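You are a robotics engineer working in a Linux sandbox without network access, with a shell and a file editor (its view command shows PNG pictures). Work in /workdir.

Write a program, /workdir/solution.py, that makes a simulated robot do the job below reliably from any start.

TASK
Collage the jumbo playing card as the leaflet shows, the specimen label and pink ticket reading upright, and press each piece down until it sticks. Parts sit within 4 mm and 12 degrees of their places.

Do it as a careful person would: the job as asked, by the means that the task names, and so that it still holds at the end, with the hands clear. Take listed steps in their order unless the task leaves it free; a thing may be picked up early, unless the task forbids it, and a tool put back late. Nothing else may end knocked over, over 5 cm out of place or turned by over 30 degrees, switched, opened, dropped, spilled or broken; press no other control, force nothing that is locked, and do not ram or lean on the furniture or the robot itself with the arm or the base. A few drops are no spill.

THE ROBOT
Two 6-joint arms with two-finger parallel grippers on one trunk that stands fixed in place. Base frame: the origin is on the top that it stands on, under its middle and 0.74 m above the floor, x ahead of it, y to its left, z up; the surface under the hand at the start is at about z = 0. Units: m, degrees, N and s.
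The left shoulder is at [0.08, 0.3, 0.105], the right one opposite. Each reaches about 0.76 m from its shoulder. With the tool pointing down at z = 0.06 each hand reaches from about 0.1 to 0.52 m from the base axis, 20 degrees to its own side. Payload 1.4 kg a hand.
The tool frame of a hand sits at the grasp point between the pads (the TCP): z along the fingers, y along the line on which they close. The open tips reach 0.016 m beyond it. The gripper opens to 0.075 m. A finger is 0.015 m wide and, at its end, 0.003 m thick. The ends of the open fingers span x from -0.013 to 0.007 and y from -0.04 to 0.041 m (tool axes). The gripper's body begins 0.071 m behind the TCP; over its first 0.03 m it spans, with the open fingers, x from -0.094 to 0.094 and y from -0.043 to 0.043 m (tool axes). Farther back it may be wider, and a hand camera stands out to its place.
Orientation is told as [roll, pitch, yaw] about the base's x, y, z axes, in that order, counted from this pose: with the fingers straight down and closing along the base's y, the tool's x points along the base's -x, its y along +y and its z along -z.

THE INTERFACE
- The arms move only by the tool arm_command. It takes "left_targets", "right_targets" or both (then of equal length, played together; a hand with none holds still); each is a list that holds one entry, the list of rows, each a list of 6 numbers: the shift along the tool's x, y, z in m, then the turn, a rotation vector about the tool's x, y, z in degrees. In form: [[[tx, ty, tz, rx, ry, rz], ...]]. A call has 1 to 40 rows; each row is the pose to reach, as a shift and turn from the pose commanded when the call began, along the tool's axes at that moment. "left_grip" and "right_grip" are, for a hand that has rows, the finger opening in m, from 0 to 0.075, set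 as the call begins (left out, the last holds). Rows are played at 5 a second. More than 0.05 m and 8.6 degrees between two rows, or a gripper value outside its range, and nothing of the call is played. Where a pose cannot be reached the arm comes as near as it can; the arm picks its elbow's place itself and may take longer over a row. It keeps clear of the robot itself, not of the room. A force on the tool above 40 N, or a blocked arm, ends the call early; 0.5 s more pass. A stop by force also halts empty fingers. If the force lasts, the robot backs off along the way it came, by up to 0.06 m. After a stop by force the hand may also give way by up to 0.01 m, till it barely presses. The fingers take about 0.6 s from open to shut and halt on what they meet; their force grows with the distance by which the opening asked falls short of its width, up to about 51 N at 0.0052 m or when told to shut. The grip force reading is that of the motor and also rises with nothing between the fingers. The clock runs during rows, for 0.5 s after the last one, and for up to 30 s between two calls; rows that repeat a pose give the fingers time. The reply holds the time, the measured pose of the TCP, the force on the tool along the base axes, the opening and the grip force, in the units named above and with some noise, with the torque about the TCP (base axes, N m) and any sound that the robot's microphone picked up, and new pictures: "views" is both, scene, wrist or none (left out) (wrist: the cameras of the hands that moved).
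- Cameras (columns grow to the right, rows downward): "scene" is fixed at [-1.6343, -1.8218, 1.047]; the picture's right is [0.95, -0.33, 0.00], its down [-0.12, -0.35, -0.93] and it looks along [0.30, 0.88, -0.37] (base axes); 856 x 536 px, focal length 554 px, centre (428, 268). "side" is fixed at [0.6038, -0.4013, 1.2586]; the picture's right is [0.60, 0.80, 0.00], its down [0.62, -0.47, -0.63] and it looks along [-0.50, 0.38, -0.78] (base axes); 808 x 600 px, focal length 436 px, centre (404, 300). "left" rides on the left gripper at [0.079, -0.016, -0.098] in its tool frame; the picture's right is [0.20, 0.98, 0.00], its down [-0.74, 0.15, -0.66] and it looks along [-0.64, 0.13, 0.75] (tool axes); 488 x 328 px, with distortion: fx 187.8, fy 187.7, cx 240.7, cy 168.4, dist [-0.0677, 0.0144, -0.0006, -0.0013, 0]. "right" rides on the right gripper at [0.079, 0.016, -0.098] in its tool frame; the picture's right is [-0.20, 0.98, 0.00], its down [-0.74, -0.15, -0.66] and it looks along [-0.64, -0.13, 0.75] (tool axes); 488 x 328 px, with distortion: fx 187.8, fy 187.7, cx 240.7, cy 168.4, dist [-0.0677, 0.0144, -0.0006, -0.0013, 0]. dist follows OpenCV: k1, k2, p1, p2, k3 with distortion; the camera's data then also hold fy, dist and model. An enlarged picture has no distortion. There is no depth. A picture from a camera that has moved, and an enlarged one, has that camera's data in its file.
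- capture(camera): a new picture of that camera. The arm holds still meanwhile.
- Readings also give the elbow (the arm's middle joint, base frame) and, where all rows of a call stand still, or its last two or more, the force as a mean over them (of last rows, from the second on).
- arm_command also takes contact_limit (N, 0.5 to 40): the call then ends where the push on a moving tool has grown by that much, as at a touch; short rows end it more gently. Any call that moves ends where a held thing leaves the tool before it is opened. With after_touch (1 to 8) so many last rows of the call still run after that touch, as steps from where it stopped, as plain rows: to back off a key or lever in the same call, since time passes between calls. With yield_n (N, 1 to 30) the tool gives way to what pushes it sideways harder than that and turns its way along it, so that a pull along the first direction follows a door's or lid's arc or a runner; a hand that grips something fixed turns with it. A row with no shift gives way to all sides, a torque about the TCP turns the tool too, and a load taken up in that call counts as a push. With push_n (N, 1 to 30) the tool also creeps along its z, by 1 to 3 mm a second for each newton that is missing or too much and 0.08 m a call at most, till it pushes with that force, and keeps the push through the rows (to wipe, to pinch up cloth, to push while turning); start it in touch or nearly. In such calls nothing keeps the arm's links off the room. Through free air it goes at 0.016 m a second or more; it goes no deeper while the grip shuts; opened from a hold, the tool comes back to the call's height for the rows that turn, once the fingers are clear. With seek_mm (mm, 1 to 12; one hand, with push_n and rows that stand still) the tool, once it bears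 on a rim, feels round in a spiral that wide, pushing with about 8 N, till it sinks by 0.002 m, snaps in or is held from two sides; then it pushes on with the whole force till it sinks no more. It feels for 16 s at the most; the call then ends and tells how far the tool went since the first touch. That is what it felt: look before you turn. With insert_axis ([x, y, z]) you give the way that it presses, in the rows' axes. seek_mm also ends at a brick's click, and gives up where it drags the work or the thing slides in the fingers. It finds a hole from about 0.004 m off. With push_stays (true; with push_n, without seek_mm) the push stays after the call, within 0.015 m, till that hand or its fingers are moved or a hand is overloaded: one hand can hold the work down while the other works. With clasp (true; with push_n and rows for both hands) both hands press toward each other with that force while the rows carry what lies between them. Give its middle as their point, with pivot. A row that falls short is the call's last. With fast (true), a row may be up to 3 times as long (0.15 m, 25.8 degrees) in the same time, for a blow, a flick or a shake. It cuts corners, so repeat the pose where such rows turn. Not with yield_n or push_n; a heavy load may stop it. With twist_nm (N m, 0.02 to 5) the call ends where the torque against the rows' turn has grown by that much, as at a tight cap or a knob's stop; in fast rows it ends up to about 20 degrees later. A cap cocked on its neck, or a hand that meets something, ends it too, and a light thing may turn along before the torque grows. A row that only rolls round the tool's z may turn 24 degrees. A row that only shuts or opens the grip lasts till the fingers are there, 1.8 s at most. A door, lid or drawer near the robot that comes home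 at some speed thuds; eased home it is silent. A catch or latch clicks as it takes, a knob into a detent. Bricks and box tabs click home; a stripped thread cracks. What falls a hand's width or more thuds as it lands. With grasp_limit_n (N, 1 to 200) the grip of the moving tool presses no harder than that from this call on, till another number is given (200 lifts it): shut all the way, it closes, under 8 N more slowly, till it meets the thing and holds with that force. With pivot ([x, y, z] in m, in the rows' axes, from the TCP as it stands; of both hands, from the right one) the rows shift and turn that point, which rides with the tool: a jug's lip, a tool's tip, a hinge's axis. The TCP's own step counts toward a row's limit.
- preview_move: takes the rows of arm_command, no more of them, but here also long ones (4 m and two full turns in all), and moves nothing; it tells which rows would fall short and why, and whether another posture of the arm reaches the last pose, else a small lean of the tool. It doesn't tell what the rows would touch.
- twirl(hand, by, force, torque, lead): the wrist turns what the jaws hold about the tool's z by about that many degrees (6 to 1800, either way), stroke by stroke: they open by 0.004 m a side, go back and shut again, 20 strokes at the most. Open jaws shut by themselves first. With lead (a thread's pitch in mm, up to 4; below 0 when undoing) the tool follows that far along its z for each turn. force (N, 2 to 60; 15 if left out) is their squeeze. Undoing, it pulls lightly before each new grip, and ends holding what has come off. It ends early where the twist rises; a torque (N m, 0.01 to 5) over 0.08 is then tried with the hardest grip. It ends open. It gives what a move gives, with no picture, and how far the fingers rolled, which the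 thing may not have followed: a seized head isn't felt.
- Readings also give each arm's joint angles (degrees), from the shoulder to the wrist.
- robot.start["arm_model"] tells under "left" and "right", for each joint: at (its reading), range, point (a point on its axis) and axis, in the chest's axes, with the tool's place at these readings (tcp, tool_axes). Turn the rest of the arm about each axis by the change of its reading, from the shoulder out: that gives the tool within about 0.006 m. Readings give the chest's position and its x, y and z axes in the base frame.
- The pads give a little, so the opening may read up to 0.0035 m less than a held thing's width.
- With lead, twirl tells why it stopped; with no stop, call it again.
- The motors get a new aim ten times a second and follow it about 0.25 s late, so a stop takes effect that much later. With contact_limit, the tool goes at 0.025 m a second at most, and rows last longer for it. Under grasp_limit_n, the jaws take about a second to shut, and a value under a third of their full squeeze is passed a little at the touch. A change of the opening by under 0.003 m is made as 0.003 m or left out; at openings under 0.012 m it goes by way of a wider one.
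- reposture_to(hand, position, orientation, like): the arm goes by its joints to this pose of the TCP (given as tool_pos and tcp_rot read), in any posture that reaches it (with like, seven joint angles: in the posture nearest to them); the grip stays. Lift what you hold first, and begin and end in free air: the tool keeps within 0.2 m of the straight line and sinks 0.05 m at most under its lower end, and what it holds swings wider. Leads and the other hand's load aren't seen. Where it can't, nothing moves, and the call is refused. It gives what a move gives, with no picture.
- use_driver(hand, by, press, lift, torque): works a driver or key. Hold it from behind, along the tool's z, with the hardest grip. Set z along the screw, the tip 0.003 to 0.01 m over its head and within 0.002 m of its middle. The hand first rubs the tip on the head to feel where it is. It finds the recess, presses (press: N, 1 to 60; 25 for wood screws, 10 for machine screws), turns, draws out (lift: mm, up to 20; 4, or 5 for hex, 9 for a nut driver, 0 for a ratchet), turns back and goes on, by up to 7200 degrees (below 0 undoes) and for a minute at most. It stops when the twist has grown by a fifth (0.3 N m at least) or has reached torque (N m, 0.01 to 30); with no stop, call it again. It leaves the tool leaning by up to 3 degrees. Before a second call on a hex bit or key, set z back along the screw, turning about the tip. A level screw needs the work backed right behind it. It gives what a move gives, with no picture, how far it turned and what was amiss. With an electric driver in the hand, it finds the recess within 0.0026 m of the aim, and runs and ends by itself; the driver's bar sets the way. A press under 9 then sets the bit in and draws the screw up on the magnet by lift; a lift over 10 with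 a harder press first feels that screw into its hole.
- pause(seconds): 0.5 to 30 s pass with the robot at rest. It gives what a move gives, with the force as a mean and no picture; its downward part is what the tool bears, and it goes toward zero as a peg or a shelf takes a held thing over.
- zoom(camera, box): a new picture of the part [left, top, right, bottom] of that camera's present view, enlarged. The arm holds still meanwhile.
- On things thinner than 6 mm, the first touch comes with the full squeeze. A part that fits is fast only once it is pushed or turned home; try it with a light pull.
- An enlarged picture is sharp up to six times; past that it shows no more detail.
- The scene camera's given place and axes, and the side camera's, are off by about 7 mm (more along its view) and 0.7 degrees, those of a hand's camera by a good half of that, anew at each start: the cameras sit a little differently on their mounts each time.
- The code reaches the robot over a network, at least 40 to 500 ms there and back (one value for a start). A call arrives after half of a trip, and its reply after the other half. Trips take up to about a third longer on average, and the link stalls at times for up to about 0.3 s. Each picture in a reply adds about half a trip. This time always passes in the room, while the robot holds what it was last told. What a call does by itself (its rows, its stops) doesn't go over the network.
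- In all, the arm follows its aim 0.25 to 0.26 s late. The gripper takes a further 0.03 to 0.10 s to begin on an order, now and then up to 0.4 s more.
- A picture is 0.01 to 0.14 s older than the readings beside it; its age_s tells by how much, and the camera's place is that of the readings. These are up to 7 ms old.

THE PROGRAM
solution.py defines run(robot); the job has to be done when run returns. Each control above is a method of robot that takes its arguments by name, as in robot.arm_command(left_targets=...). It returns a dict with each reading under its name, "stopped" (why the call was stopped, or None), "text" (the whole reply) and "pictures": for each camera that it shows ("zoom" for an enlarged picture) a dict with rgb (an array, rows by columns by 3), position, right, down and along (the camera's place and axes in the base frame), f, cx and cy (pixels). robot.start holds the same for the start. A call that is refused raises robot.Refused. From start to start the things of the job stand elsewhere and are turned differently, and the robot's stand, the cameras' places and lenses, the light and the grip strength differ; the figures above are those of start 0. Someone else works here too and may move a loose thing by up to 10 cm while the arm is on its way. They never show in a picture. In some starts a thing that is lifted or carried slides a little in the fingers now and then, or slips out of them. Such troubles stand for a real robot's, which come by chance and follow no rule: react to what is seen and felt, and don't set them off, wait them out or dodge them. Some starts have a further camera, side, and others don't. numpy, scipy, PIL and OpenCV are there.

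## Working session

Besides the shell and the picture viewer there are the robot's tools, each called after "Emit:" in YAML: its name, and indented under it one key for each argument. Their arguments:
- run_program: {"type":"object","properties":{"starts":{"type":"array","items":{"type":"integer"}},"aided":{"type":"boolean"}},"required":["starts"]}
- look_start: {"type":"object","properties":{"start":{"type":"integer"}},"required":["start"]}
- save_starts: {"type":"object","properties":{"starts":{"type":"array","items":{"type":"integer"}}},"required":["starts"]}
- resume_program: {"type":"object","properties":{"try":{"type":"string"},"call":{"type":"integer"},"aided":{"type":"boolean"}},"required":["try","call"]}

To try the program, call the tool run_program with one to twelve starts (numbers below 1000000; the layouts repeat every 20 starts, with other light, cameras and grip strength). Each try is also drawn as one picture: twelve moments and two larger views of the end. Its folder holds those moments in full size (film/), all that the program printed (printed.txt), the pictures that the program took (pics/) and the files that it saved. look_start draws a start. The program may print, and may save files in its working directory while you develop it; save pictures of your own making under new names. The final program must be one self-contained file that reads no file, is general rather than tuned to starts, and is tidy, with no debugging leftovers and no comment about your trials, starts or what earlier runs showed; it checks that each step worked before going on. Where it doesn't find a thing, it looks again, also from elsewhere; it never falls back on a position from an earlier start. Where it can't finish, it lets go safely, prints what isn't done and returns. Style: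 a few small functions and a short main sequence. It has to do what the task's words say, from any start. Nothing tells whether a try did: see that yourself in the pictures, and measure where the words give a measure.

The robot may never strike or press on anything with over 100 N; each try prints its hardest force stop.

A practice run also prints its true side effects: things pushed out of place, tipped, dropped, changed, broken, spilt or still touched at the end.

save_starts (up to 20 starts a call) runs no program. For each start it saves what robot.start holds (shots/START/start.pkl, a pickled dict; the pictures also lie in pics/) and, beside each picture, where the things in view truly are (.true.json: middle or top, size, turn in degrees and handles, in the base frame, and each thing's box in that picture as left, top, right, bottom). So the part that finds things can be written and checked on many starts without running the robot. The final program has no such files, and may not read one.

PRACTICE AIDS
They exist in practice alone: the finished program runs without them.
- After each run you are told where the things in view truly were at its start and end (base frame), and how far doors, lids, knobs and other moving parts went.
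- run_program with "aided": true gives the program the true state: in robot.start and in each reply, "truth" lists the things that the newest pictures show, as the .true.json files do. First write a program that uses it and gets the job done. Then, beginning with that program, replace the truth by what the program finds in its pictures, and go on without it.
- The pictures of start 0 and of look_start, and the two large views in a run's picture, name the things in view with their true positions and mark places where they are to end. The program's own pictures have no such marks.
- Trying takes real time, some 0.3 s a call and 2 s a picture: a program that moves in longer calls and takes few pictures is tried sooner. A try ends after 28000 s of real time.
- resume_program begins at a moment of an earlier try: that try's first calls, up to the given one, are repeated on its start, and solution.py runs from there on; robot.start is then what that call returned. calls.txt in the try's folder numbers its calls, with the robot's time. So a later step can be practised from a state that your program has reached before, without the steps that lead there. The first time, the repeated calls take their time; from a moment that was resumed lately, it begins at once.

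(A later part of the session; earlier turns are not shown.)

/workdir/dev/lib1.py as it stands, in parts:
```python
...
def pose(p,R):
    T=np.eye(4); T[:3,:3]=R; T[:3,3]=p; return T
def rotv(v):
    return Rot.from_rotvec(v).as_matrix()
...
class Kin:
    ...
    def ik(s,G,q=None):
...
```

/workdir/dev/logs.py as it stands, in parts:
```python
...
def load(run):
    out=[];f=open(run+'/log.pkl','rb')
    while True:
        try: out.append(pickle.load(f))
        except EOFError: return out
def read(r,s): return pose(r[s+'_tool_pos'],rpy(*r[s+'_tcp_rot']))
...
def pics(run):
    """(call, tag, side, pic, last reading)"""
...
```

```bash
cd /workdir; ls; ls dev runs; cat dev/kin.py; cat dev/lib1.py
```

```text
dev
lst.py
pics
runs
shots
solution.py
start0
dev:
b1.py
b2.py
b3.py
b4.py
b5.py
kin.py
lib0.py
lib1.py
logs.py
t1.py
t2.py
t3.py
t4.py
t5.py
t6.py
t7.py
tp0.pkl
tp1.pkl
tp2.pkl
tp3.pkl
tp4.pkl
tp5.pkl
tp6.pkl
views.pkl
vis.py

runs:
002_start1
003_start14
004_start14
005_start14
006_start11
007_start16
007_start19
008_start4
009_start16
009_start2
import numpy as np, pickle
from scipy.spatial.transform import Rotation as Rot
DOWN=np.diag([-1.,1.,-1.])
def rpy(r,p,y): return Rot.from_euler('xyz',[r,p,y],degrees=True).as_matrix()@DOWN
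def pose(p,R):
    T=np.eye(4); T[:3,:3]=R; T[:3,3]=p; return T
def rotv(v):
    return Rot.from_rotvec(v).as_matrix()
J=[0,1,3,4,5,6]
class Kin:
    def __init__(s,start,side):
        m=start['arm_model'][side]
        c=np.array(start['chest position'])
        s.at=np.radians(m['at'])[J]; s.lim=np.radians(m['range'])[J]
        s.pt=np.array(m['point'])[J]+c; s.ax=np.array(m['axis'])[J]; s.ax/=np.linalg.norm(s.ax,axis=1)[:,None]
        s.T0=pose(np.array(m['tcp'])+c,Rot.from_matrix(np.array(m['tool_axes']).T).as_matrix())
    def fk(s,q,jac=False):
        T=np.eye(4); A=[];P=[]
        for a,p,d in zip(s.ax,s.pt,q-s.at):
            A.append(T[:3,:3]@a); P.append(T[:3,:3]@p+T[:3,3])
            R=rotv(a*d); T=T@pose(p-R@p,R)
        T=T@s.T0
        if not jac: return T
        A=np.array(A);P=np.array(P)
        return T,np.vstack([np.cross(A,T[:3,3]-P).T,A.T])
    def ik(s,G,q=None):
        q=s.at.copy() if q is None else q.copy()
        for _ in range(60):
            T,Jm=s.fk(q,True)
            e=np.r_[G[:3,3]-T[:3,3],Rot.from_matrix(G[:3,:3]@T[:3,:3].T).as_rotvec()]
            if np.abs(e).max()<1e-5: return q,True
            d=np.linalg.solve(Jm.T@Jm+1e-5*np.eye(6),Jm.T@e)
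            q=q+d*min(1,0.4/np.abs(d).max())
        return q,False
    def margin(s,G):
        q,ok=s.ik(G)
        if not ok: return -99,np.degrees(q)
        return np.degrees(min((q-s.lim[:,0]).min(),(s.lim[:,1]-q).min())),np.degrees(q)
import numpy as np, pickle
from scipy.spatial.transform import Rotation as Rot
DOWN=np.diag([-1.,1.,-1.])
def rpy(r,p,y): return Rot.from_euler('xyz',[r,p,y],degrees=True).as_matrix()@DOWN
def pose(p,R):
    T=np.eye(4); T[:3,:3]=R; T[:3,3]=p; return T
def rotv(v):
    return Rot.from_rotvec(v).as_matrix()
J=[0,1,3,4,5,6]
class Kin:
    def __init__(s,start,side):
        m=start['arm_model'][side]
        c=np.array(start['chest position'])
        s.at=np.radians(m['at'])[J]; s.lim=np.radians(m['range'])[J]
        s.pt=np.array(m['point'])[J]+c; s.ax=np.array(m['axis'])[J]; s.ax/=np.linalg.norm(s.ax,axis=1)[:,None]
        s.T0=pose(np.array(m['tcp'])+c,Rot.from_matrix(np.array(m['tool_axes']).T).as_matrix())
    def fk(s,q,jac=False):
        T=np.eye(4); A=[];P=[]
        for a,p,d in zip(s.ax,s.pt,q-s.at):
            A.append(T[:3,:3]@a); P.append(T[:3,:3]@p+T[:3,3])
            R=rotv(a*d); T=T@pose(p-R@p,R)
        T=T@s.T0
        if not jac: return T
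        A=np.array(A);P=np.array(P)
        return T,np.vstack([np.cross(A,T[:3,3]-P).T,A.T])
    def ik(s,G,q=None):
        q=s.at.copy() if q is None else q.copy()
        for _ in range(60):
            T,Jm=s.fk(q,True)
            e=np.r_[G[:3,3]-T[:3,3],Rot.from_matrix(G[:3,:3]@T[:3,:3].T).as_rotvec()]
            if np.abs(e).max()<1e-5: return q,True
            d=np.linalg.solve(Jm.T@Jm+1e-5*np.eye(6),Jm.T@e)
            q=q+d*min(1,0.4/np.abs(d).max())
        return q,False
    def margin(s,G):
        q,ok=s.ik(G)
        if not ok: return -99,np.degrees(q)
        return np.degrees(min((q-s.lim[:,0]).min(),(s.lim[:,1]-q).min())),np.degrees(q)
import cv2, time
np.set_printoptions(precision=4,suppress=True,linewidth=200)
class Log:
    def __init__(s,robot):
        s.robot=robot; s.start=robot.start; s.Refused=robot.Refused; s.n=0; s.f=open('log.pkl','wb'); s.tag=''
        s.put('start',{},robot.start)
    def put(s,name,kw,r):
        r=dict(r); r['pictures']={c:{k:v for k,v in p.items() if k!='rgb'} for c,p in r.get('pictures',{}).items()}
        pickle.dump((s.n,s.tag,name,kw,r),s.f); s.f.flush(); s.n+=1
    def __getattr__(s,name):
        def call(**kw):
            r=getattr(s.robot,name)(**kw); s.put(name,kw,r); return r
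        return call
class Arm:
    def __init__(s,robot,side):
        s.robot=robot; s.side=side; s.last=robot.start; s.K=Kin(robot.start,side)
        s.cmd=s.read()
    def read(s):
        return pose(s.last[s.side+'_tool_pos'],rpy(*s.last[s.side+'_tcp_rot']))
    def rows(s,G,step=0.04,turn=7.5):
        D=np.linalg.inv(s.cmd)@G
        d=D[:3,3]; rv=Rot.from_matrix(D[:3,:3]).as_rotvec(degrees=True)
        n=int(max(1,np.ceil(np.linalg.norm(d)/step),np.ceil(np.linalg.norm(rv)/turn)))
        return [(np.r_[d,rv]*(i+1)/n).tolist() for i in range(n)]
    def go(s,G,grip=None,hold=1,step=0.04,**kw):
        m,q=s.K.margin(G)
        if m<0: print('UNREACHABLE',G[:3,3],q); return None
        rows=s.rows(G,step); rows+= [rows[-1]]*hold
        kw[s.side+'_targets']=[rows]
        if grip is not None: kw[s.side+'_grip']=grip
        s.last=s.robot.arm_command(**kw)
        s.cmd=G.copy()
        if 'out of reach' in s.last['text'] or s.last['stopped']:
            print('!!',s.last['stopped'],[l for l in s.last['text'].split('\n') if 'reach' in l]); s.cmd=s.read()
        return s.last
    def show(s,tag=''):
        l=s.last;k=s.side; T=s.read()
        print(tag,'t',l['t'],'pos',l[k+'_tool_pos'],'err mm',np.round((T[:3,3]-s.cmd[:3,3])*1e3,1),'deg',np.round(Rot.from_matrix(T[:3,:3]@s.cmd[:3,:3].T).as_rotvec(degrees=True),1),'F',l[k+'_wrist_force'],'w',l[k+'_width'],l[k+'_gripper_force'],l['stopped'])
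def project(pic,P):
    P=np.atleast_2d(P)-pic['position']
    x=P@pic['right']/(P@pic['along']); y=P@pic['down']/(P@pic['along'])
    if 'dist' in pic:
        k1,k2,p1,p2,k3=pic['dist']; r2=x*x+y*y; g=1+k1*r2+k2*r2*r2
        x,y=x*g+2*p1*x*y+p2*(r2+2*x*x), y*g+p1*(r2+2*y*y)+2*p2*x*y
    return np.c_[pic['cx']+pic['f']*x,pic['cy']+pic.get('fy',pic['f'])*y]
def zoom_at(robot,cam,pic,P,k=6):
    h,w=pic['rgb'].shape[:2]
    u,v=project(pic,P)[0]; a,b=w/k/2,h/k/2
    u=np.clip(u,a,w-a); v=np.clip(v,b,h-b)
    return robot.zoom(camera=cam,box=[float(u-a),float(v-b),float(u+a),float(v+b)])['pictures']['zoom']
PCS={'sky':(0.07,0.14,.056,.084),'strip':(0.07,0.23,.015,.069),'lace':(-0.1,0.165,.08,.012),'spec':(-0.035,0.14,.034,.013),'pink':(-0.035,0.22,.026,.013),'num':(-0.075,0.28,.012,.038),
 'finch':(0.085,-0.124,.031,.032),'corn':(0.085,-0.205,.033,.033),'leaf1':(-0.1,-0.195,.025,.012),'leaf2':(-0.1,-0.125,.025,.012),'wing':(-0.005,-0.125,.02,.012),'white':(-0.005,-0.195,.023,.023),'yellow':(-0.005,-0.26,.013,.013)}
```

```bash
cd /workdir; cat solution.py | tail -70; cat dev/logs.py; cat dev/vis.py; cat dev/t7.py
```

```text
        s.put('start',{},robot.start)
    def put(s,name,kw,r):
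        r=dict(r); r['pictures']={c:{k:v for k,v in p.items() if k!='rgb'} for c,p in r.get('pictures',{}).items()}
        pickle.dump((s.n,s.tag,name,kw,r),s.f); s.f.flush(); s.n+=1
    def __getattr__(s,name):
        def call(**kw):
            r=getattr(s.robot,name)(**kw); s.put(name,kw,r); return r
        return call
class Arm:
    def __init__(s,robot,side):
        s.robot=robot; s.side=side; s.last=robot.start; s.K=Kin(robot.start,side)
        s.cmd=s.read()
    def read(s):
        return pose(s.last[s.side+'_tool_pos'],rpy(*s.last[s.side+'_tcp_rot']))
    def rows(s,G,step=0.04,turn=7.5):
        D=np.linalg.inv(s.cmd)@G
        d=D[:3,3]; rv=Rot.from_matrix(D[:3,:3]).as_rotvec(degrees=True)
        n=int(max(1,np.ceil(np.linalg.norm(d)/step),np.ceil(np.linalg.norm(rv)/turn)))
        return [(np.r_[d,rv]*(i+1)/n).tolist() for i in range(n)]
    def go(s,G,grip=None,hold=1,step=0.04,**kw):
        m,q=s.K.margin(G)
        if m<0: print('UNREACHABLE',G[:3,3],q); return None
        rows=s.rows(G,step); rows+= [rows[-1]]*hold
        kw[s.side+'_targets']=[rows]
        if grip is not None: kw[s.side+'_grip']=grip
        s.last=s.robot.arm_command(**kw)
        s.cmd=G.copy()
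        if 'out of reach' in s.last['text'] or s.last['stopped']:
            print('!!',s.last['stopped'],[l for l in s.last['text'].split('\n') if 'reach' in l]); s.cmd=s.read()
        return s.last
    def show(s,tag=''):
        l=s.last;k=s.side; T=s.read()
        print(tag,'t',l['t'],'pos',l[k+'_tool_pos'],'err mm',np.round((T[:3,3]-s.cmd[:3,3])*1e3,1),'deg',np.round(Rot.from_matrix(T[:3,:3]@s.cmd[:3,:3].T).as_rotvec(degrees=True),1),'F',l[k+'_wrist_force'],'w',l[k+'_width'],l[k+'_gripper_force'],l['stopped'])
def project(pic,P):
    P=np.atleast_2d(P)-pic['position']
    x=P@pic['right']/(P@pic['along']); y=P@pic['down']/(P@pic['along'])
    if 'dist' in pic:
        k1,k2,p1,p2,k3=pic['dist']; r2=x*x+y*y; g=1+k1*r2+k2*r2*r2
        x,y=x*g+2*p1*x*y+p2*(r2+2*x*x), y*g+p1*(r2+2*y*y)+2*p2*x*y
    return np.c_[pic['cx']+pic['f']*x,pic['cy']+pic.get('fy',pic['f'])*y]
def zoom_at(robot,cam,pic,P,k=6):
    h,w=pic['rgb'].shape[:2]
    u,v=project(pic,P)[0]; a,b=w/k/2,h/k/2
    u=np.clip(u,a,w-a); v=np.clip(v,b,h-b)
    return robot.zoom(camera=cam,box=[float(u-a),float(v-b),float(u+a),float(v+b)])['pictures']['zoom']
PCS={'sky':(0.07,0.14,.056,.084),'strip':(0.07,0.23,.015,.069),'lace':(-0.1,0.165,.08,.012),'spec':(-0.035,0.14,.034,.013),'pink':(-0.035,0.22,.026,.013),'num':(-0.075,0.28,.012,.038),
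 'finch':(0.085,-0.124,.031,.032),'corn':(0.085,-0.205,.033,.033),'leaf1':(-0.1,-0.195,.025,.012),'leaf2':(-0.1,-0.125,.025,.012),'wing':(-0.005,-0.125,.02,.012),'white':(-0.005,-0.195,.023,.023),'yellow':(-0.005,-0.26,.013,.013)}
def play(a,qs):
    inv=np.linalg.inv(a.cmd); rows=[]
    for q in qs:
        T=a.K.fk(q); D=inv@T
        rows.append(np.r_[D[:3,3],Rot.from_matrix(D[:3,:3]).as_rotvec(degrees=True)].tolist())
    a.last=a.robot.arm_command(**{a.side+'_targets':[rows]}); a.cmd=T
    return a.K.ik(a.read(),qs[-1])[0]
def run(robot):
    robot=Log(robot); rs=np.random.RandomState(1); out=[]
    for side,y in(('left',0.08),('right',-0.05)):
        a=Arm(robot,side)
        G=pose([0.33,y,0.075],rpy(0,0,0)); a.go(G,hold=3); q0=a.K.ik(G)[0]; q=a.K.ik(a.read())[0]
        D=np.radians([0.3,1.0,0.7,0.65,0.65,0.65])
        for i in range(150):
            mode=i%3
            e=np.radians(rs.choice([0.15,0.3,0.6,1.2,2.0],6)*rs.uniform(0.7,1.3,6))*np.where(rs.rand(6)<0.5+np.degrees(q0-q)*0.3,1,-1)
            k=rs.uniform(0.5,1.5,6); qd=q+e; qc=qd+D*k*np.sign(e)
            if mode==0: qs=[qc,qc,qc,qd,qd]
            elif mode==1: qs=[q+e*f+D*k*np.sign(e) for f in (0.25,0.5,0.75,1,1)]+[qd,qd]
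            else: qs=[qd+D*k*np.sign(e)*f for f in (1.5,-1.35,1.2,-1.05,0.9,-0.7,0.5,0)]
            qn=play(a,qs); out.append((side,mode,np.degrees(e),np.degrees(D*k),np.degrees(qn-q))); q=qn
        a.go(pose([0.38,0.3*(1 if side=='left' else -1),0.11],rpy(0,0,0)))
    pickle.dump(out,open('fric.pkl','wb'))
import pickle,glob,json,cv2,os
from kin import *
np.set_printoptions(precision=4,suppress=True,linewidth=220)
def load(run):
    out=[];f=open(run+'/log.pkl','rb')
    while True:
        try: out.append(pickle.load(f))
        except EOFError: return out
def read(r,s): return pose(r[s+'_tool_pos'],rpy(*r[s+'_tcp_rot']))
def qread(r,s): return np.array(r[s+'_joint angles'])[J]
def pics(run):
    """(call, tag, side, pic, last reading)"""
    L=load(run); files=sorted(glob.glob(run+'/pics/*.png')); out=[]; last=L[0][4]; it=[f for f in files if not os.path.basename(f).startswith('000')]
    for n,tag,name,kw,r in L:
        if 'left_tool_pos' in r: last=r
        for c,p in r['pictures'].items():
            if n==0: f=run+f'/pics/000_{c}.png'
            else:
                f=[x for x in it if x.endswith(f'_{c}.png')][0]; it.remove(f)
            p=dict(p); p['rgb']=cv2.imread(f)[...,::-1].copy()
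            out.append((n,tag,kw.get('camera',c),p,last))
    return out
from logs import *
def campose(pic):
    R=np.c_[pic['right'],pic['down'],pic['along']]
    return pose(pic['position'],Rot.from_matrix(R).as_matrix())
def pix(pic,P):
    x=P[...,0]/np.maximum(P[...,2],1e-3); y=P[...,1]/np.maximum(P[...,2],1e-3)
    if 'dist' in pic:
        k1,k2,p1,p2,k3=pic['dist']; r2=np.minimum(x*x+y*y,4); g=1+k1*r2+k2*r2*r2
        x,y=x*g+2*p1*x*y+p2*(r2+2*x*x), y*g+p1*(r2+2*y*y)+2*p2*x*y
    return np.stack([pic['cx']+pic['f']*x+OFF,pic['cy']+pic.get('fy',pic['f'])*y+OFF],-1)
OFF=-0.5
def grid(w,h,res):
    W,H=int(round(w/res)),int(round(h/res))
    X,Y=np.meshgrid((np.arange(W)-(W-1)/2)*res,((H-1)/2-np.arange(H))*res)
    return np.stack([X,Y,0*X],-1)
def apply(T,P): return P@T[:3,:3].T+T[:3,3]
def rectify(pic,T,G,interp=cv2.INTER_LINEAR):
    """T: object in camera frame"""
    uv=pix(pic,apply(T,G)).astype(np.float32)
    res=G[0,1,0]-G[0,0,0]; s=pic['f']*res/T[2,3]
    im=pic['rgb'].astype(np.float32)
    if s>1.2: im=cv2.GaussianBlur(im,(0,0),0.4*s)
    h,w=im.shape[:2]
    ok=(uv[...,0]>0)&(uv[...,0]<w-1)&(uv[...,1]>0)&(uv[...,1]<h-1)
    return cv2.remap(im,uv,None,interp,borderMode=cv2.BORDER_REPLICATE),ok
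def Rz(d): return Rot.from_euler('z',d,degrees=True).as_matrix()
# name: board x, y, top z, yaw, w, h
OBJ={'card':(0,0,.012,-90,.085,.124),'sky':(0.07,0.14,.022,-90,.056,.084),'strip':(0.07,0.23,.022,-90,.015,.069),'lace':(-0.1,0.165,.022,-90,.08,.012),'spec':(-0.035,0.14,.022,-90,.034,.013),'pink':(-0.035,0.22,.022,-90,.026,.013),'num':(-0.075,0.28,.022,0,.038,.012),
 'finch':(0.085,-0.124,.022,-90,.031,.032),'corn':(0.085,-0.205,.022,-90,.033,.033),'leaf1':(-0.1,-0.195,.022,-90,.025,.012),'leaf2':(-0.1,-0.125,.022,-90,.025,.012),'wing':(-0.005,-0.125,.022,-70,.02,.012),'white':(-0.005,-0.195,.022,-90,.023,.023),'yellow':(-0.005,-0.26,.022,-90,.013,.013)}
def true_pose(n,B):
    x,y,z,yaw=OBJ[n][:4]; return pose([B[0]+x,B[1]+y,z],Rz(yaw))
inv=np.linalg.inv
def mblur(x,m,s):
    a=cv2.GaussianBlur(x*m[...,None],(0,0),s,borderType=cv2.BORDER_CONSTANT); b=cv2.GaussianBlur(m,(0,0),s,borderType=cv2.BORDER_CONSTANT)
    return a/(b[...,None]+1e-4)
def detail(im,m,s):
    x=np.sqrt(im+8)
    a=mblur(x,m,s); b=mblur(x,m,3.5*s)
    return (a-b)/(b+1e-3)
def normal_eq(pic,T,tpl,mask,G,s):
    im,ok=rectify(pic,T,G); m=(mask&ok).astype(np.float32)
    if m.sum()<30: return None
    res=G[0,1,0]-G[0,0,0]
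    a=detail(im,m,s/res); b=detail(tpl,m,s/res)
    sel=cv2.erode(m,np.ones((3,3)),borderValue=0)>0
    if sel.sum()<30: return None
    a/=a[sel].std(); b/=b[sel].std(); c=(a+b)/2
    gx=np.gradient(c,axis=1)[sel]/res; gy=-np.gradient(c,axis=0)[sel]/res
    P=G[sel]; ray=P-inv(T)[:3,3]
    g=np.stack([gx,gy,-(gx*ray[:,:1]+gy*ray[:,1:2])/ray[:,2:]],-1)
    Jm=np.concatenate([g,np.cross(P[:,None],g)],-1).reshape(-1,6)
    r=(b-a)[sel]; w=np.repeat(1/(1+(r**2).mean(1)/0.5),3); r=r.ravel()
    k=(res/max(s,res))**2/3/12
    return k*(Jm.T*w)@Jm,k*(Jm.T*w)@r,(a*b)[sel].mean()
def skew(v): return np.cross(np.eye(3),v)
def adj(T):
    A=np.zeros((6,6)); A[:3,:3]=A[3:,3:]=T[:3,:3]; A[:3,3:]=skew(T[:3,3])@T[:3,:3]; return A
def expm(d): return pose(d[:3],rotv(d[3:]))
def outline(n,step=200):
    w,h=OBJ[n][4:]; t=np.linspace(0,2*np.pi,step,endpoint=False)
    if n in('corn','white','yellow','leaf1','leaf2','wing'): return np.c_[w/2*np.cos(t),h/2*np.sin(t)]
    r={'card':.005,'spec':.0025,'num':.003,'pink':.001}.get(n,.0002)
    return np.c_[np.sign(np.cos(t+1e-9))*(w/2-r)+r*np.cos(t),np.sign(np.sin(t+1e-9))*(h/2-r)+r*np.sin(t)]
def fill(poly,G):
    res=G[0,1,0]-G[0,0,0]; m=np.zeros(G.shape[:2],np.uint8)
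    cv2.fillPoly(m,[np.round(np.c_[poly[:,0]-G[0,0,0],G[0,0,1]-poly[:,1]]/res*16).astype(np.int32)],1,shift=4); return m>0
import pickle,numpy as np,glob
np.set_printoptions(precision=2,suppress=True,linewidth=200)
for f in sorted(glob.glob('../runs/009_*/fric.pkl')):
  O=pickle.load(open(f,'rb')); print(f)
  for mode in range(3):
    o=[x for x in O if x[1]==mode]; e=np.array([x[2] for x in o]); d=np.array([x[3] for x in o]); m=np.array([x[4] for x in o])
    over=(m-e)*np.sign(e)
    print(' mode',mode)
    for j in range(6):
        s=''
        for lo,hi in((0,0.42),(0.42,0.82),(0.82,3)):
            k=(abs(e[:,j])>=lo)&(abs(e[:,j])<hi); p=np.polyfit(d[k,j],over[k,j],1)
            s+=' | slope %.2f zero at %.2f res %.2f rms %.2f'%(p[0],-p[1]/p[0],np.std(over[k,j]-np.polyval(p,d[k,j])),np.sqrt(np.mean(over[k,j]**2)))
        print('   j',j,s)
```

View /workdir/start0/pics/000_side.png

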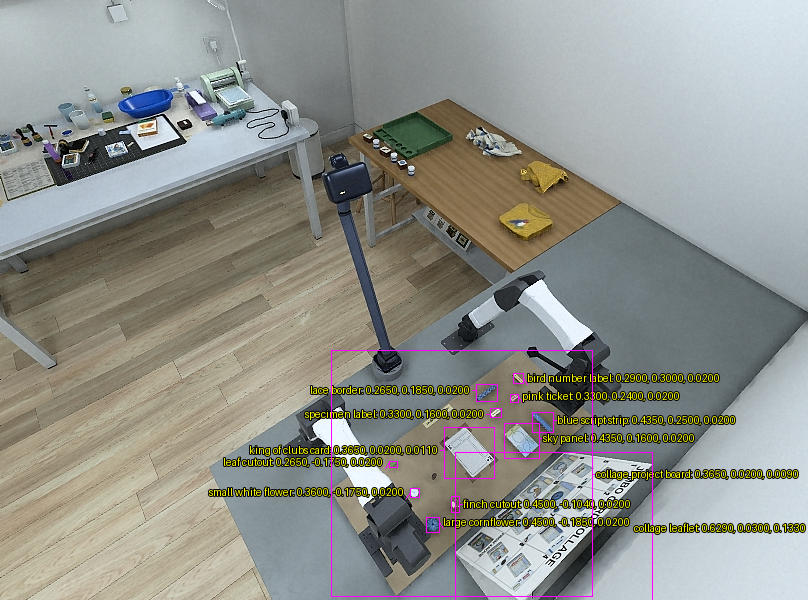

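```bash
cd /workdir/dev; cat > t8.py <<'E'
from logs import *
for run in ('../runs/009_start16','../runs/009_start2'):
    L=load(run); K=Kin(L[0][4],'left'); cmd=read(L[0][4],'left'); q=K.ik(cmd)[0]
    O=[]
    for i,(n,tag,name,kw,r) in enumerate(L[1:]):
        if 'left_targets' not in kw: continue
        rows=kw['left_targets'][0]
        Ts=[cmd@pose(x[:3],rotv(np.radians(x[3:]))) for x in rows]; qs=np.degrees([K.ik(T,q)[0] for T in Ts]); cmd=Ts[-1]
        qn=K.ik(read(r,'left'),q)[0]
        if i>0:
            mode=(i-1)%3; qd=qs[-1]; e=qd-np.degrees(q)
            d=np.abs([qs[0]-qd,qs[4]-qd,(qs[0]-qd)/1.5][mode])
            O.append((mode,e,d,np.degrees(qn-q)))
        q=qn
    print(run,len(O))
    for mode in range(3):
        o=[x for x in O if x[0]==mode]; e=np.array([x[1] for x in o]); d=np.array([x[2] for x in o]); m=np.array([x[3] for x in o])
        over=(m-e)*np.sign(e)
        print(' mode',mode)
        for j in range(6):
            s=''
            for lo,hi in((0,0.5),(0.5,3)):
                k=(abs(e[:,j])>=lo)&(abs(e[:,j])<hi)
                if k.sum()<3: continue
                p=np.polyfit(d[k,j],over[k,j],1)
                s+=' | n %d slope %.2f zero at %.2f res %.2f rms %.2f'%(k.sum(),p[0],-p[1]/p[0],np.std(over[k,j]-np.polyval(p,d[k,j])),np.sqrt(np.mean(over[k,j]**2)))
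            print('   j',j,s)
E
python t8.py
```

```text
../runs/009_start16 74
 mode 0
   j 0  | n 12 slope 0.23 zero at 0.83 res 0.09 rms 0.15 | n 13 slope 0.38 zero at 0.36 res 0.11 rms 0.12
   j 1  | n 11 slope -0.06 zero at -1.76 res 0.15 rms 0.23 | n 14 slope 1.10 zero at 1.16 res 0.30 rms 0.44
   j 2  | n 13 slope 0.27 zero at 1.10 res 0.20 rms 0.23 | n 12 slope 0.65 zero at 0.95 res 0.39 rms 0.45
   j 3  | n 9 slope 0.62 zero at 0.65 res 0.09 rms 0.17 | n 16 slope 0.99 zero at 0.65 res 0.20 rms 0.28
   j 4  | n 14 slope 0.30 zero at 0.72 res 0.11 rms 0.13 | n 11 slope 0.89 zero at 0.74 res 0.15 rms 0.28
   j 5  | n 12 slope 0.84 zero at 0.67 res 0.10 rms 0.19 | n 13 slope 1.02 zero at 0.72 res 0.12 rms 0.26
 mode 1
   j 0  | n 11 slope 0.36 zero at 0.66 res 0.09 rms 0.16 | n 14 slope 0.32 zero at 1.05 res 0.13 rms 0.27
   j 1  | n 8 slope 1.07 zero at 1.29 res 0.15 rms 0.29 | n 17 slope 0.72 zero at 1.41 res 0.19 rms 0.41
   j 2  | n 10 slope 0.61 zero at 0.83 res 0.20 rms 0.24 | n 15 slope 1.20 zero at 0.81 res 0.38 rms 0.46
   j 3  | n 12 slope 0.28 zero at 0.47 res 0.09 rms 0.12 | n 13 slope 0.35 zero at 0.79 res 0.13 rms 0.16
   j 4  | n 16 slope 0.32 zero at 0.65 res 0.07 rms 0.08 | n 9 slope 0.79 zero at 0.71 res 0.11 rms 0.20
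   j 5  | n 11 slope 1.08 zero at 0.59 res 0.11 rms 0.25 | n 14 slope 0.87 zero at 0.71 res 0.10 rms 0.20
 mode 2
   j 0  | n 11 slope 0.16 zero at 0.92 res 0.09 rms 0.13 | n 13 slope -0.21 zero at -0.70 res 0.12 rms 0.24
   j 1  | n 14 slope -0.13 zero at -0.86 res 0.07 rms 0.25 | n 10 slope 0.11 zero at 6.96 res 0.21 rms 0.70
   j 2  | n 13 slope -0.00 zero at -41.27 res 0.07 rms 0.22 | n 11 slope 0.58 zero at 1.14 res 0.28 rms 0.41
   j 3  | n 12 slope 0.55 zero at 0.78 res 0.11 rms 0.19 | n 12 slope 0.69 zero at 0.98 res 0.17 rms 0.34
   j 4  | n 4 slope 0.49 zero at 0.89 res 0.05 rms 0.17 | n 20 slope 0.32 zero at 1.53 res 0.09 rms 0.29
   j 5  | n 12 slope 0.21 zero at 0.96 res 0.08 rms 0.12 | n 12 slope 0.27 zero at 1.43 res 0.07 rms 0.26
../runs/009_start2 66
 mode 0
   j 0  | n 10 slope -0.44 zero at 0.07 res 0.12 rms 0.17 | n 12 slope 1.26 zero at 0.37 res 0.15 rms 0.19
   j 1  | n 8 slope 0.31 zero at 0.89 res 0.18 rms 0.21 | n 14 slope 1.29 zero at 1.03 res 0.32 rms 0.49
   j 2  | n 12 slope 0.39 zero at 1.04 res 0.14 rms 0.19 | n 10 slope 0.66 zero at 0.91 res 0.30 rms 0.38
   j 3  | n 8 slope 0.47 zero at 0.22 res 0.21 rms 0.36 | n 14 slope 0.16 zero at -0.01 res 0.18 rms 0.21
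   j 4  | n 12 slope 0.44 zero at 0.78 res 0.09 rms 0.13 | n 10 slope 0.46 zero at 0.97 res 0.07 rms 0.21
   j 5  | n 11 slope 0.88 zero at 0.61 res 0.16 rms 0.22 | n 11 slope 0.32 zero at 0.81 res 0.17 rms 0.19
 mode 1
   j 0  | n 10 slope 0.95 zero at 0.38 res 0.10 rms 0.13 | n 12 slope 0.64 zero at 0.50 res 0.13 rms 0.19
   j 1  | n 7 slope 0.12 zero at 2.02 res 0.13 rms 0.17 | n 15 slope 0.89 zero at 1.26 res 0.24 rms 0.44
   j 2  | n 8 slope 0.99 zero at 0.69 res 0.13 rms 0.25 | n 14 slope 1.36 zero at 0.87 res 0.23 rms 0.42
   j 3  | n 12 slope 0.87 zero at 0.46 res 0.16 rms 0.29 | n 10 slope 1.20 zero at 0.61 res 0.17 rms 0.24
   j 4  | n 13 slope 0.54 zero at 0.75 res 0.09 rms 0.15 | n 9 slope 0.50 zero at 1.03 res 0.07 rms 0.20
   j 5  | n 10 slope 0.73 zero at 0.59 res 0.11 rms 0.19 | n 12 slope 0.43 zero at 0.84 res 0.14 rms 0.18
 mode 2
   j 0  | n 10 slope 0.32 zero at 0.79 res 0.07 rms 0.17 | n 12 slope 1.24 zero at 0.48 res 0.08 rms 0.28
   j 1  | n 13 slope -0.02 zero at -11.27 res 0.12 rms 0.23 | n 9 slope 0.25 zero at 3.04 res 0.17 rms 0.54
   j 2  | n 12 slope 0.06 zero at 3.20 res 0.18 rms 0.24 | n 10 slope -0.06 zero at -3.67 res 0.17 rms 0.32
   j 3  | n 11 slope 0.30 zero at 0.71 res 0.12 rms 0.14 | n 11 slope 1.13 zero at 0.74 res 0.17 rms 0.29
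   j 4  | n 4 slope 0.82 zero at 0.79 res 0.03 rms 0.21 | n 18 slope 0.31 zero at 2.03 res 0.07 rms 0.43
   j 5  | n 12 slope 0.39 zero at 0.79 res 0.10 rms 0.15 | n 10 slope -0.03 zero at -11.34 res 0.11 rms 0.33
```

```bash
cd /workdir/dev; cat b4.py; cat b5.py; ls ../runs/006_start11 ../runs/004_start14 | head -60; cat > v1.py <<'E'
import pickle,cv2,numpy as np
TP,FIN=pickle.load(open('tp6.pkl','rb'))
for k,v in TP.items(): print(k,v.shape)
print(np.round(FIN*1e3,1))
def up(n,k=2):
    im=np.clip(TP[n],0,255).astype(np.uint8)[...,::-1]; im=cv2.resize(im,None,fx=k,fy=k,interpolation=cv2.INTER_CUBIC); h,w=im.shape[:2]
    s=6*k
    for x in range(-60,61,10):
        u=int(round(w/2+x*s)); cv2.line(im,(u,0),(u,h),(0,0,255) if x==0 else (0,200,255),1); cv2.putText(im,str(x),(u+2,10),0,0.35,(0,0,255))
        v=int(round(h/2-x*s)); cv2.line(im,(0,v),(w,v),(0,0,255) if x==0 else (0,200,255),1); cv2.putText(im,str(x),(0,v-2),0,0.35,(0,0,255))
    return im
C=np.zeros((1060,1500,3),np.uint8)
def put(im,x,y): C[y:y+im.shape[0],x:x+im.shape[1]]=im
put(up('sky'),0,0); put(up('strip'),730,0); put(up('finch'),970,0); put(up('corn'),970,440)
put(up('wing'),970,890)
cv2.imwrite('/tmp/a.png',C)
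E
python v1.py
```

```text
from vis import *
import sys
from scipy.optimize import least_squares
src=open('b3.py').read()
exec(src[src.index('HR='):src.index('def fitview')]); exec(src[src.index('def extract'):src.index("if os.path.exists")])
def fitone(p,n,T,rad=0.018):
    w,h=OBJ[n][4:]; res=max(0.0005,0.7*T[2,3]/p['f'])
    tp,G=small(n,res); k=int(rad/res); big=grid(G.shape[1]*res+2*k*res,G.shape[0]*res+2*k*res,res)
    best=(-1,T)
    for dz in(-0.006,0,0.006):
        T1=T@pose([0,0,dz],np.eye(3)); im,ok=rectify(p,T1,big)
        sc=cv2.matchTemplate(im,tp,cv2.TM_CCOEFF_NORMED); _,mx,_,(i,j)=cv2.minMaxLoc(sc)
        if mx>best[0]: best=(mx,T1@pose([(i-k)*res,-(j-k)*res,0],np.eye(3)))
    T=T0=best[1]; P=np.diag([1/.005**2]*3+[1/.03**2]*3)
    for s,its in [(0.001,5),(0.0005,5),(0.00025,6)]:
        ss=max(s,0.9*T[2,3]/p['f']); tp,G=small(n,max(ss*0.8,0.00025)); m=fill(outl(n),G)
        m=cv2.dilate(m.astype(np.uint8),np.ones((3,3)),iterations=2)>0 if ss>0.0006 else cv2.erode(m.astype(np.uint8),np.ones((3,3)))>0
        for it in range(its):
            mm=m&finger_free(p,T,G)&rectify(p,T,G)[1]
            e=normal_eq(p,T,tp,mm,G,ss)
            if e is None: return None
            D=inv(T0)@T; d0=np.r_[D[:3,3],Rot.from_matrix(D[:3,:3]).as_rotvec()]
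            T=T@expm(np.linalg.solve(e[0]+P,e[1]-P@d0))
    if mm.sum()<0.4*m.sum(): return None
    return T,e[2],G[mm]
Ws=pickle.load(open('views.pkl','rb')) if os.path.exists('views.pkl') else None
obs=[]
for vi,v in enumerate(views):
    v['W']=inv(campose(v['pics'][0][0])) if Ws is None else Ws[vi]; v['sc']={}
    if Ws is None:
        Q=[];uv=[]
        for p,t in v['pics'][1:]:
            r=fitone(p,t,v['W']@true_pose(t,v['B']),0.025)
            if r is not None and r[1]>0.8:
                Q.append(apply(true_pose(t,v['B']),r[2][::50])); X=apply(r[0],r[2][::50]); uv.append(X[:,:2]/X[:,2:])
        if Q:
            _,rv,tv=cv2.solvePnP(np.vstack(Q),np.vstack(uv),np.eye(3),None,cv2.Rodrigues(v['W'][:3,:3])[0],v['W'][:3,3:].copy(),True); v['W']=pose(tv[:,0],rotv(rv[:,0]))
        else: print('no init')
    for p,t in v['pics']:
        for n in (OBJ if t is None else [t]):
            T=v['W']@true_pose(n,v['B'])
            if T[2,3]<0.05 or abs(T[0,3]/T[2,3])>1.2 or abs(T[1,3]/T[2,3])>0.85 or np.linalg.norm(T[:3,3])>0.27: continue
            r=fitone(p,n,T,0.005)
            if r is None: continue
            v['sc'][n+('*' if t else '')]=round(float(r[1]),2)
            if r[1]<0.8: continue
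            Q=r[2]; Q=Q[np.random.RandomState(0).choice(len(Q),12)]
            if t is None and n not in('card','sky'): Q=r[2].mean(0)[None]
            obs.append((vi,n,p,Q,pix(p,apply(r[0],Q))))
    print(vi,v['sc'])
names=list(OBJ)
def warp(h,Q):
    X=Q[:,:2]/0.02; d=1+X@h[6:8]
    return np.c_[(X+X@h[:4].reshape(2,2)+h[4:6])/d[:,None]*0.02,Q[:,2]]
def res(x):
    V=x[:6*len(views)].reshape(-1,6); H=x[6*len(views):].reshape(-1,8); out=[]
    Wn=[expm(d)@v['W'] for d,v in zip(V,views)]
    for vi,n,p,Q,uv in obs:
        out.append((pix(p,apply(Wn[vi]@true_pose(n,views[vi]['B']),warp(H[names.index(n)],Q)))-uv).ravel()/0.3)
    for n,h in zip(names,H):
        out.append(h/np.array([.05]*4+[(0.002 if n=='finch' else 0.00005)/0.02]*2+[0.003 if n in('card','sky','lace','strip') else 0.001]*2))
    out.append(V.ravel()/0.02)
    return np.concatenate(out)
x=np.zeros(6*len(views)+8*len(names)); nobs=sum(2*len(o[3]) for o in obs)
for it in range(8):
    f=res(x); Jm=np.array([(res(x+1e-6*e)-f)/1e-6 for e in np.eye(len(x))]).T
    w=np.ones(len(f)); w[:nobs]=1/(1+(f[:nobs]/max(1.5,30/3**it))**2)
    x=x-np.linalg.solve((Jm.T*w)@Jm,(Jm.T*w)@f)
f=res(x)[:nobs]*0.3
print('rms',np.sqrt(np.mean(f**2)),'median',np.median(np.abs(f)))
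for n,h in zip(names,x[6*len(views):].reshape(-1,8)): print(n,np.round(h[:4]*100,2),np.round(h[4:6]*20,2),np.round(h[6:]*100,2))
for d,v in zip(x[:6*len(views)].reshape(-1,6),views):
    v['W']=expm(d)@v['W']; E=campose(v['pics'][0][0])@v['W']
    print(v['side'],v['n'],'rot',np.round(Rot.from_matrix(E[:3,:3].T).as_rotvec(degrees=True),2),'pos',np.round((inv(v['W'])[:3,3]-v['pics'][0][0]['position'])*1e3,1),np.round(qread(v['r'],v['side'])))
    for k in v['sc']:
        if v['sc'][k]<0.8: v['sc'][k]=0
extract()
pickle.dump([v['W'] for v in views],open('views.pkl','wb'))
pickle.dump((TP,FIN),open(sys.argv[2],'wb'))
from vis import *
import sys
TP,FIN=pickle.load(open(sys.argv[1],'rb'))
can=np.full((1180,1500,3),128,np.uint8); x=y=0; hm=0
for n in OBJ:
    im=TP[n][...,::-1].clip(0,255).astype(np.uint8); k=1 if n in('card','sky','strip','lace') else 1.5
    im=cv2.resize(im,None,fx=k,fy=k,interpolation=cv2.INTER_CUBIC); h,w=im.shape[:2]
    o=FIN if n=='finch' else outline(n)
    cv2.polylines(im,[np.round(np.c_[(w-1)/2+o[:,0]*6000*k,(h-1)/2-o[:,1]*6000*k]*16).astype(np.int32)],True,(0,0,255),1,cv2.LINE_AA,4)
    if n=='lace': can[520:520+h,560:560+w]=im; continue
    if n=='spec': can[:h,x:x+w]=im; continue
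    if n=='pink': can[170:170+h,x:x+w]=im; continue
    if n=='num': can[340:340+h,x:x+w]=im; x=0;y=800; continue
    can[y:y+h,x:x+w]=im if n!='leaf2' else can[y:y+h,x:x+w]
    if n=='leaf1': continue
    if n=='leaf2': can[y+160:y+160+h,x:x+w]=im
    if n=='wing': continue
    if n=='white': can[620:620+im.shape[0],x:x+w]=im[:]
    x+=w+4
cv2.imwrite('/tmp/a0.png',can)
../runs/004_start14:
calls.txt
film
film.png
leaf0.pkl
leaf0.png
leaf1.pkl
leaf1.png
leafz_0_0.pkl
leafz_0_0.png
leafz_0_1.pkl
leafz_0_1.png
leafz_0_2.pkl
leafz_0_2.png
leafz_1_0.pkl
leafz_1_0.png
leafz_1_1.pkl
leafz_1_1.png
leafz_1_2.pkl
leafz_1_2.png
leafz_2_0.pkl
leafz_2_0.png
leafz_2_1.pkl
leafz_2_1.png
leafz_2_2.pkl
leafz_2_2.png
leafz_3_0.pkl
leafz_3_0.png
leafz_3_1.pkl
leafz_3_1.png
leafz_3_2.pkl
leafz_3_2.png
pics
printed.txt
solution.py

../runs/006_start11:
calls.txt
film
film.png
log.pkl
pics
printed.txt
solution.py
sky (528, 360, 3)
strip (438, 114, 3)
lace (96, 504, 3)
spec (102, 228, 3)
pink (102, 180, 3)
num (96, 252, 3)
finch (216, 210, 3)
corn (222, 222, 3)
leaf1 (96, 174, 3)
leaf2 (96, 174, 3)
wing (96, 144, 3)
white (162, 162, 3)
yellow (102, 102, 3)
card (768, 534, 3)
[[-15.4 -13.2]
 [-14.   -9.8]
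 [-11.   -4.3]
 [ -9.2  -0.6]
 [ -8.    3.5]
 [ -5.1   6.7]
 [ -0.5   8.4]
 [  1.7   9. ]
 [  3.1  13.2]
 [  5.9  15.7]
 [  9.4  16.1]
 [ 13.4  14.1]
 [ 15.4  10. ]
 [ 15.    6.3]
 [ 13.    3.5]
 [ 13.4  -1. ]
 [ 12.2  -5.9]
 [  8.2 -10. ]
 [  2.9 -11.6]
 [ -4.1 -11. ]
 [ -8.4 -13.2]
 [-12.4 -15.9]]Traceback (most recent call last):
  File "/workdir/dev/v1.py", line 15, in <module>
    put(up('wing'),970,890)
    ~~~^^^^^^^^^^^^^^^^^^^^
  File "/workdir/dev/v1.py", line 13, in put
    def put(im,x,y): C[y:y+im.shape[0],x:x+im.shape[1]]=im
                     ~^^^^^^^^^^^^^^^^^^^^^^^^^^^^^^^^^
ValueError: could not broadcast input array from shape (192,288,3) into shape (170,288,3)
```

View /tmp/a.png

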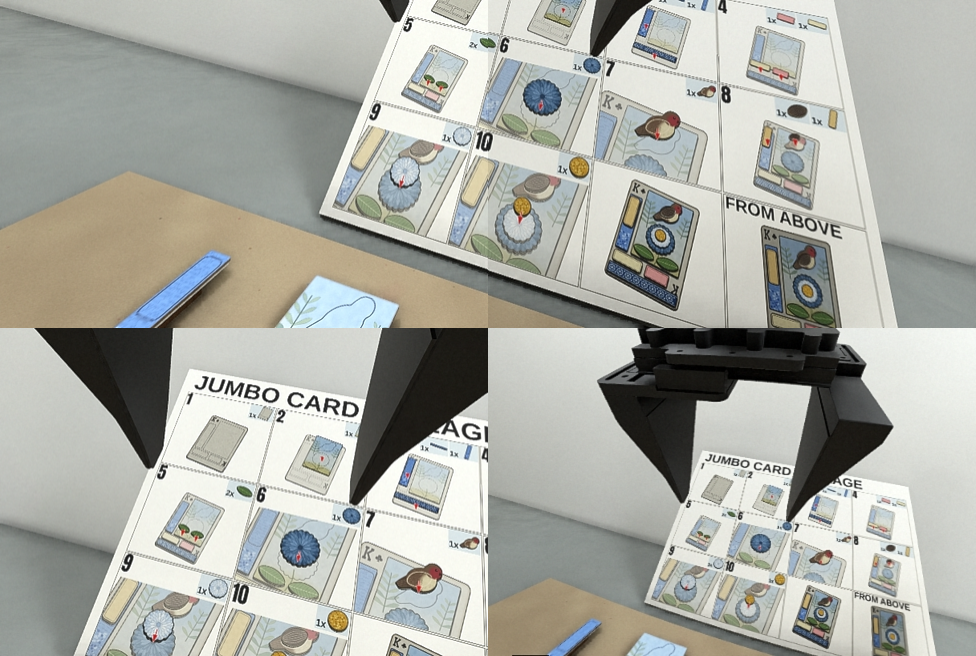

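```bash
cd /workdir/dev; sed -i 's/np.zeros((1060,1500,3)/np.zeros((1100,1500,3)/' v1.py; python v1.py >/dev/null; cat > v2.py <<'E'
from vis import *
P=[p for p in pics('../runs/006_start11') if p[1]=='above']
print(len(P),[ (p[0],p[2],p[3]['rgb'].shape) for p in P])
ims=[cv2.resize(p[3]['rgb'][...,::-1],None,fx=1.5,fy=1.5,interpolation=cv2.INTER_CUBIC) for p in P[:4]]
h=min(i.shape[0] for i in ims); w=min(i.shape[1] for i in ims)
ims=[i[:h,:w] for i in ims]
while len(ims)<4: ims.append(ims[0]*0)
cv2.imwrite('/tmp/b.png',np.vstack([np.hstack(ims[:2]),np.hstack(ims[2:])]))
E
python v2.py
```

```text
3 [(44, 'right', (328, 488, 3)), (45, 'right', (327, 488, 3)), (46, 'right', (327, 488, 3))]
```

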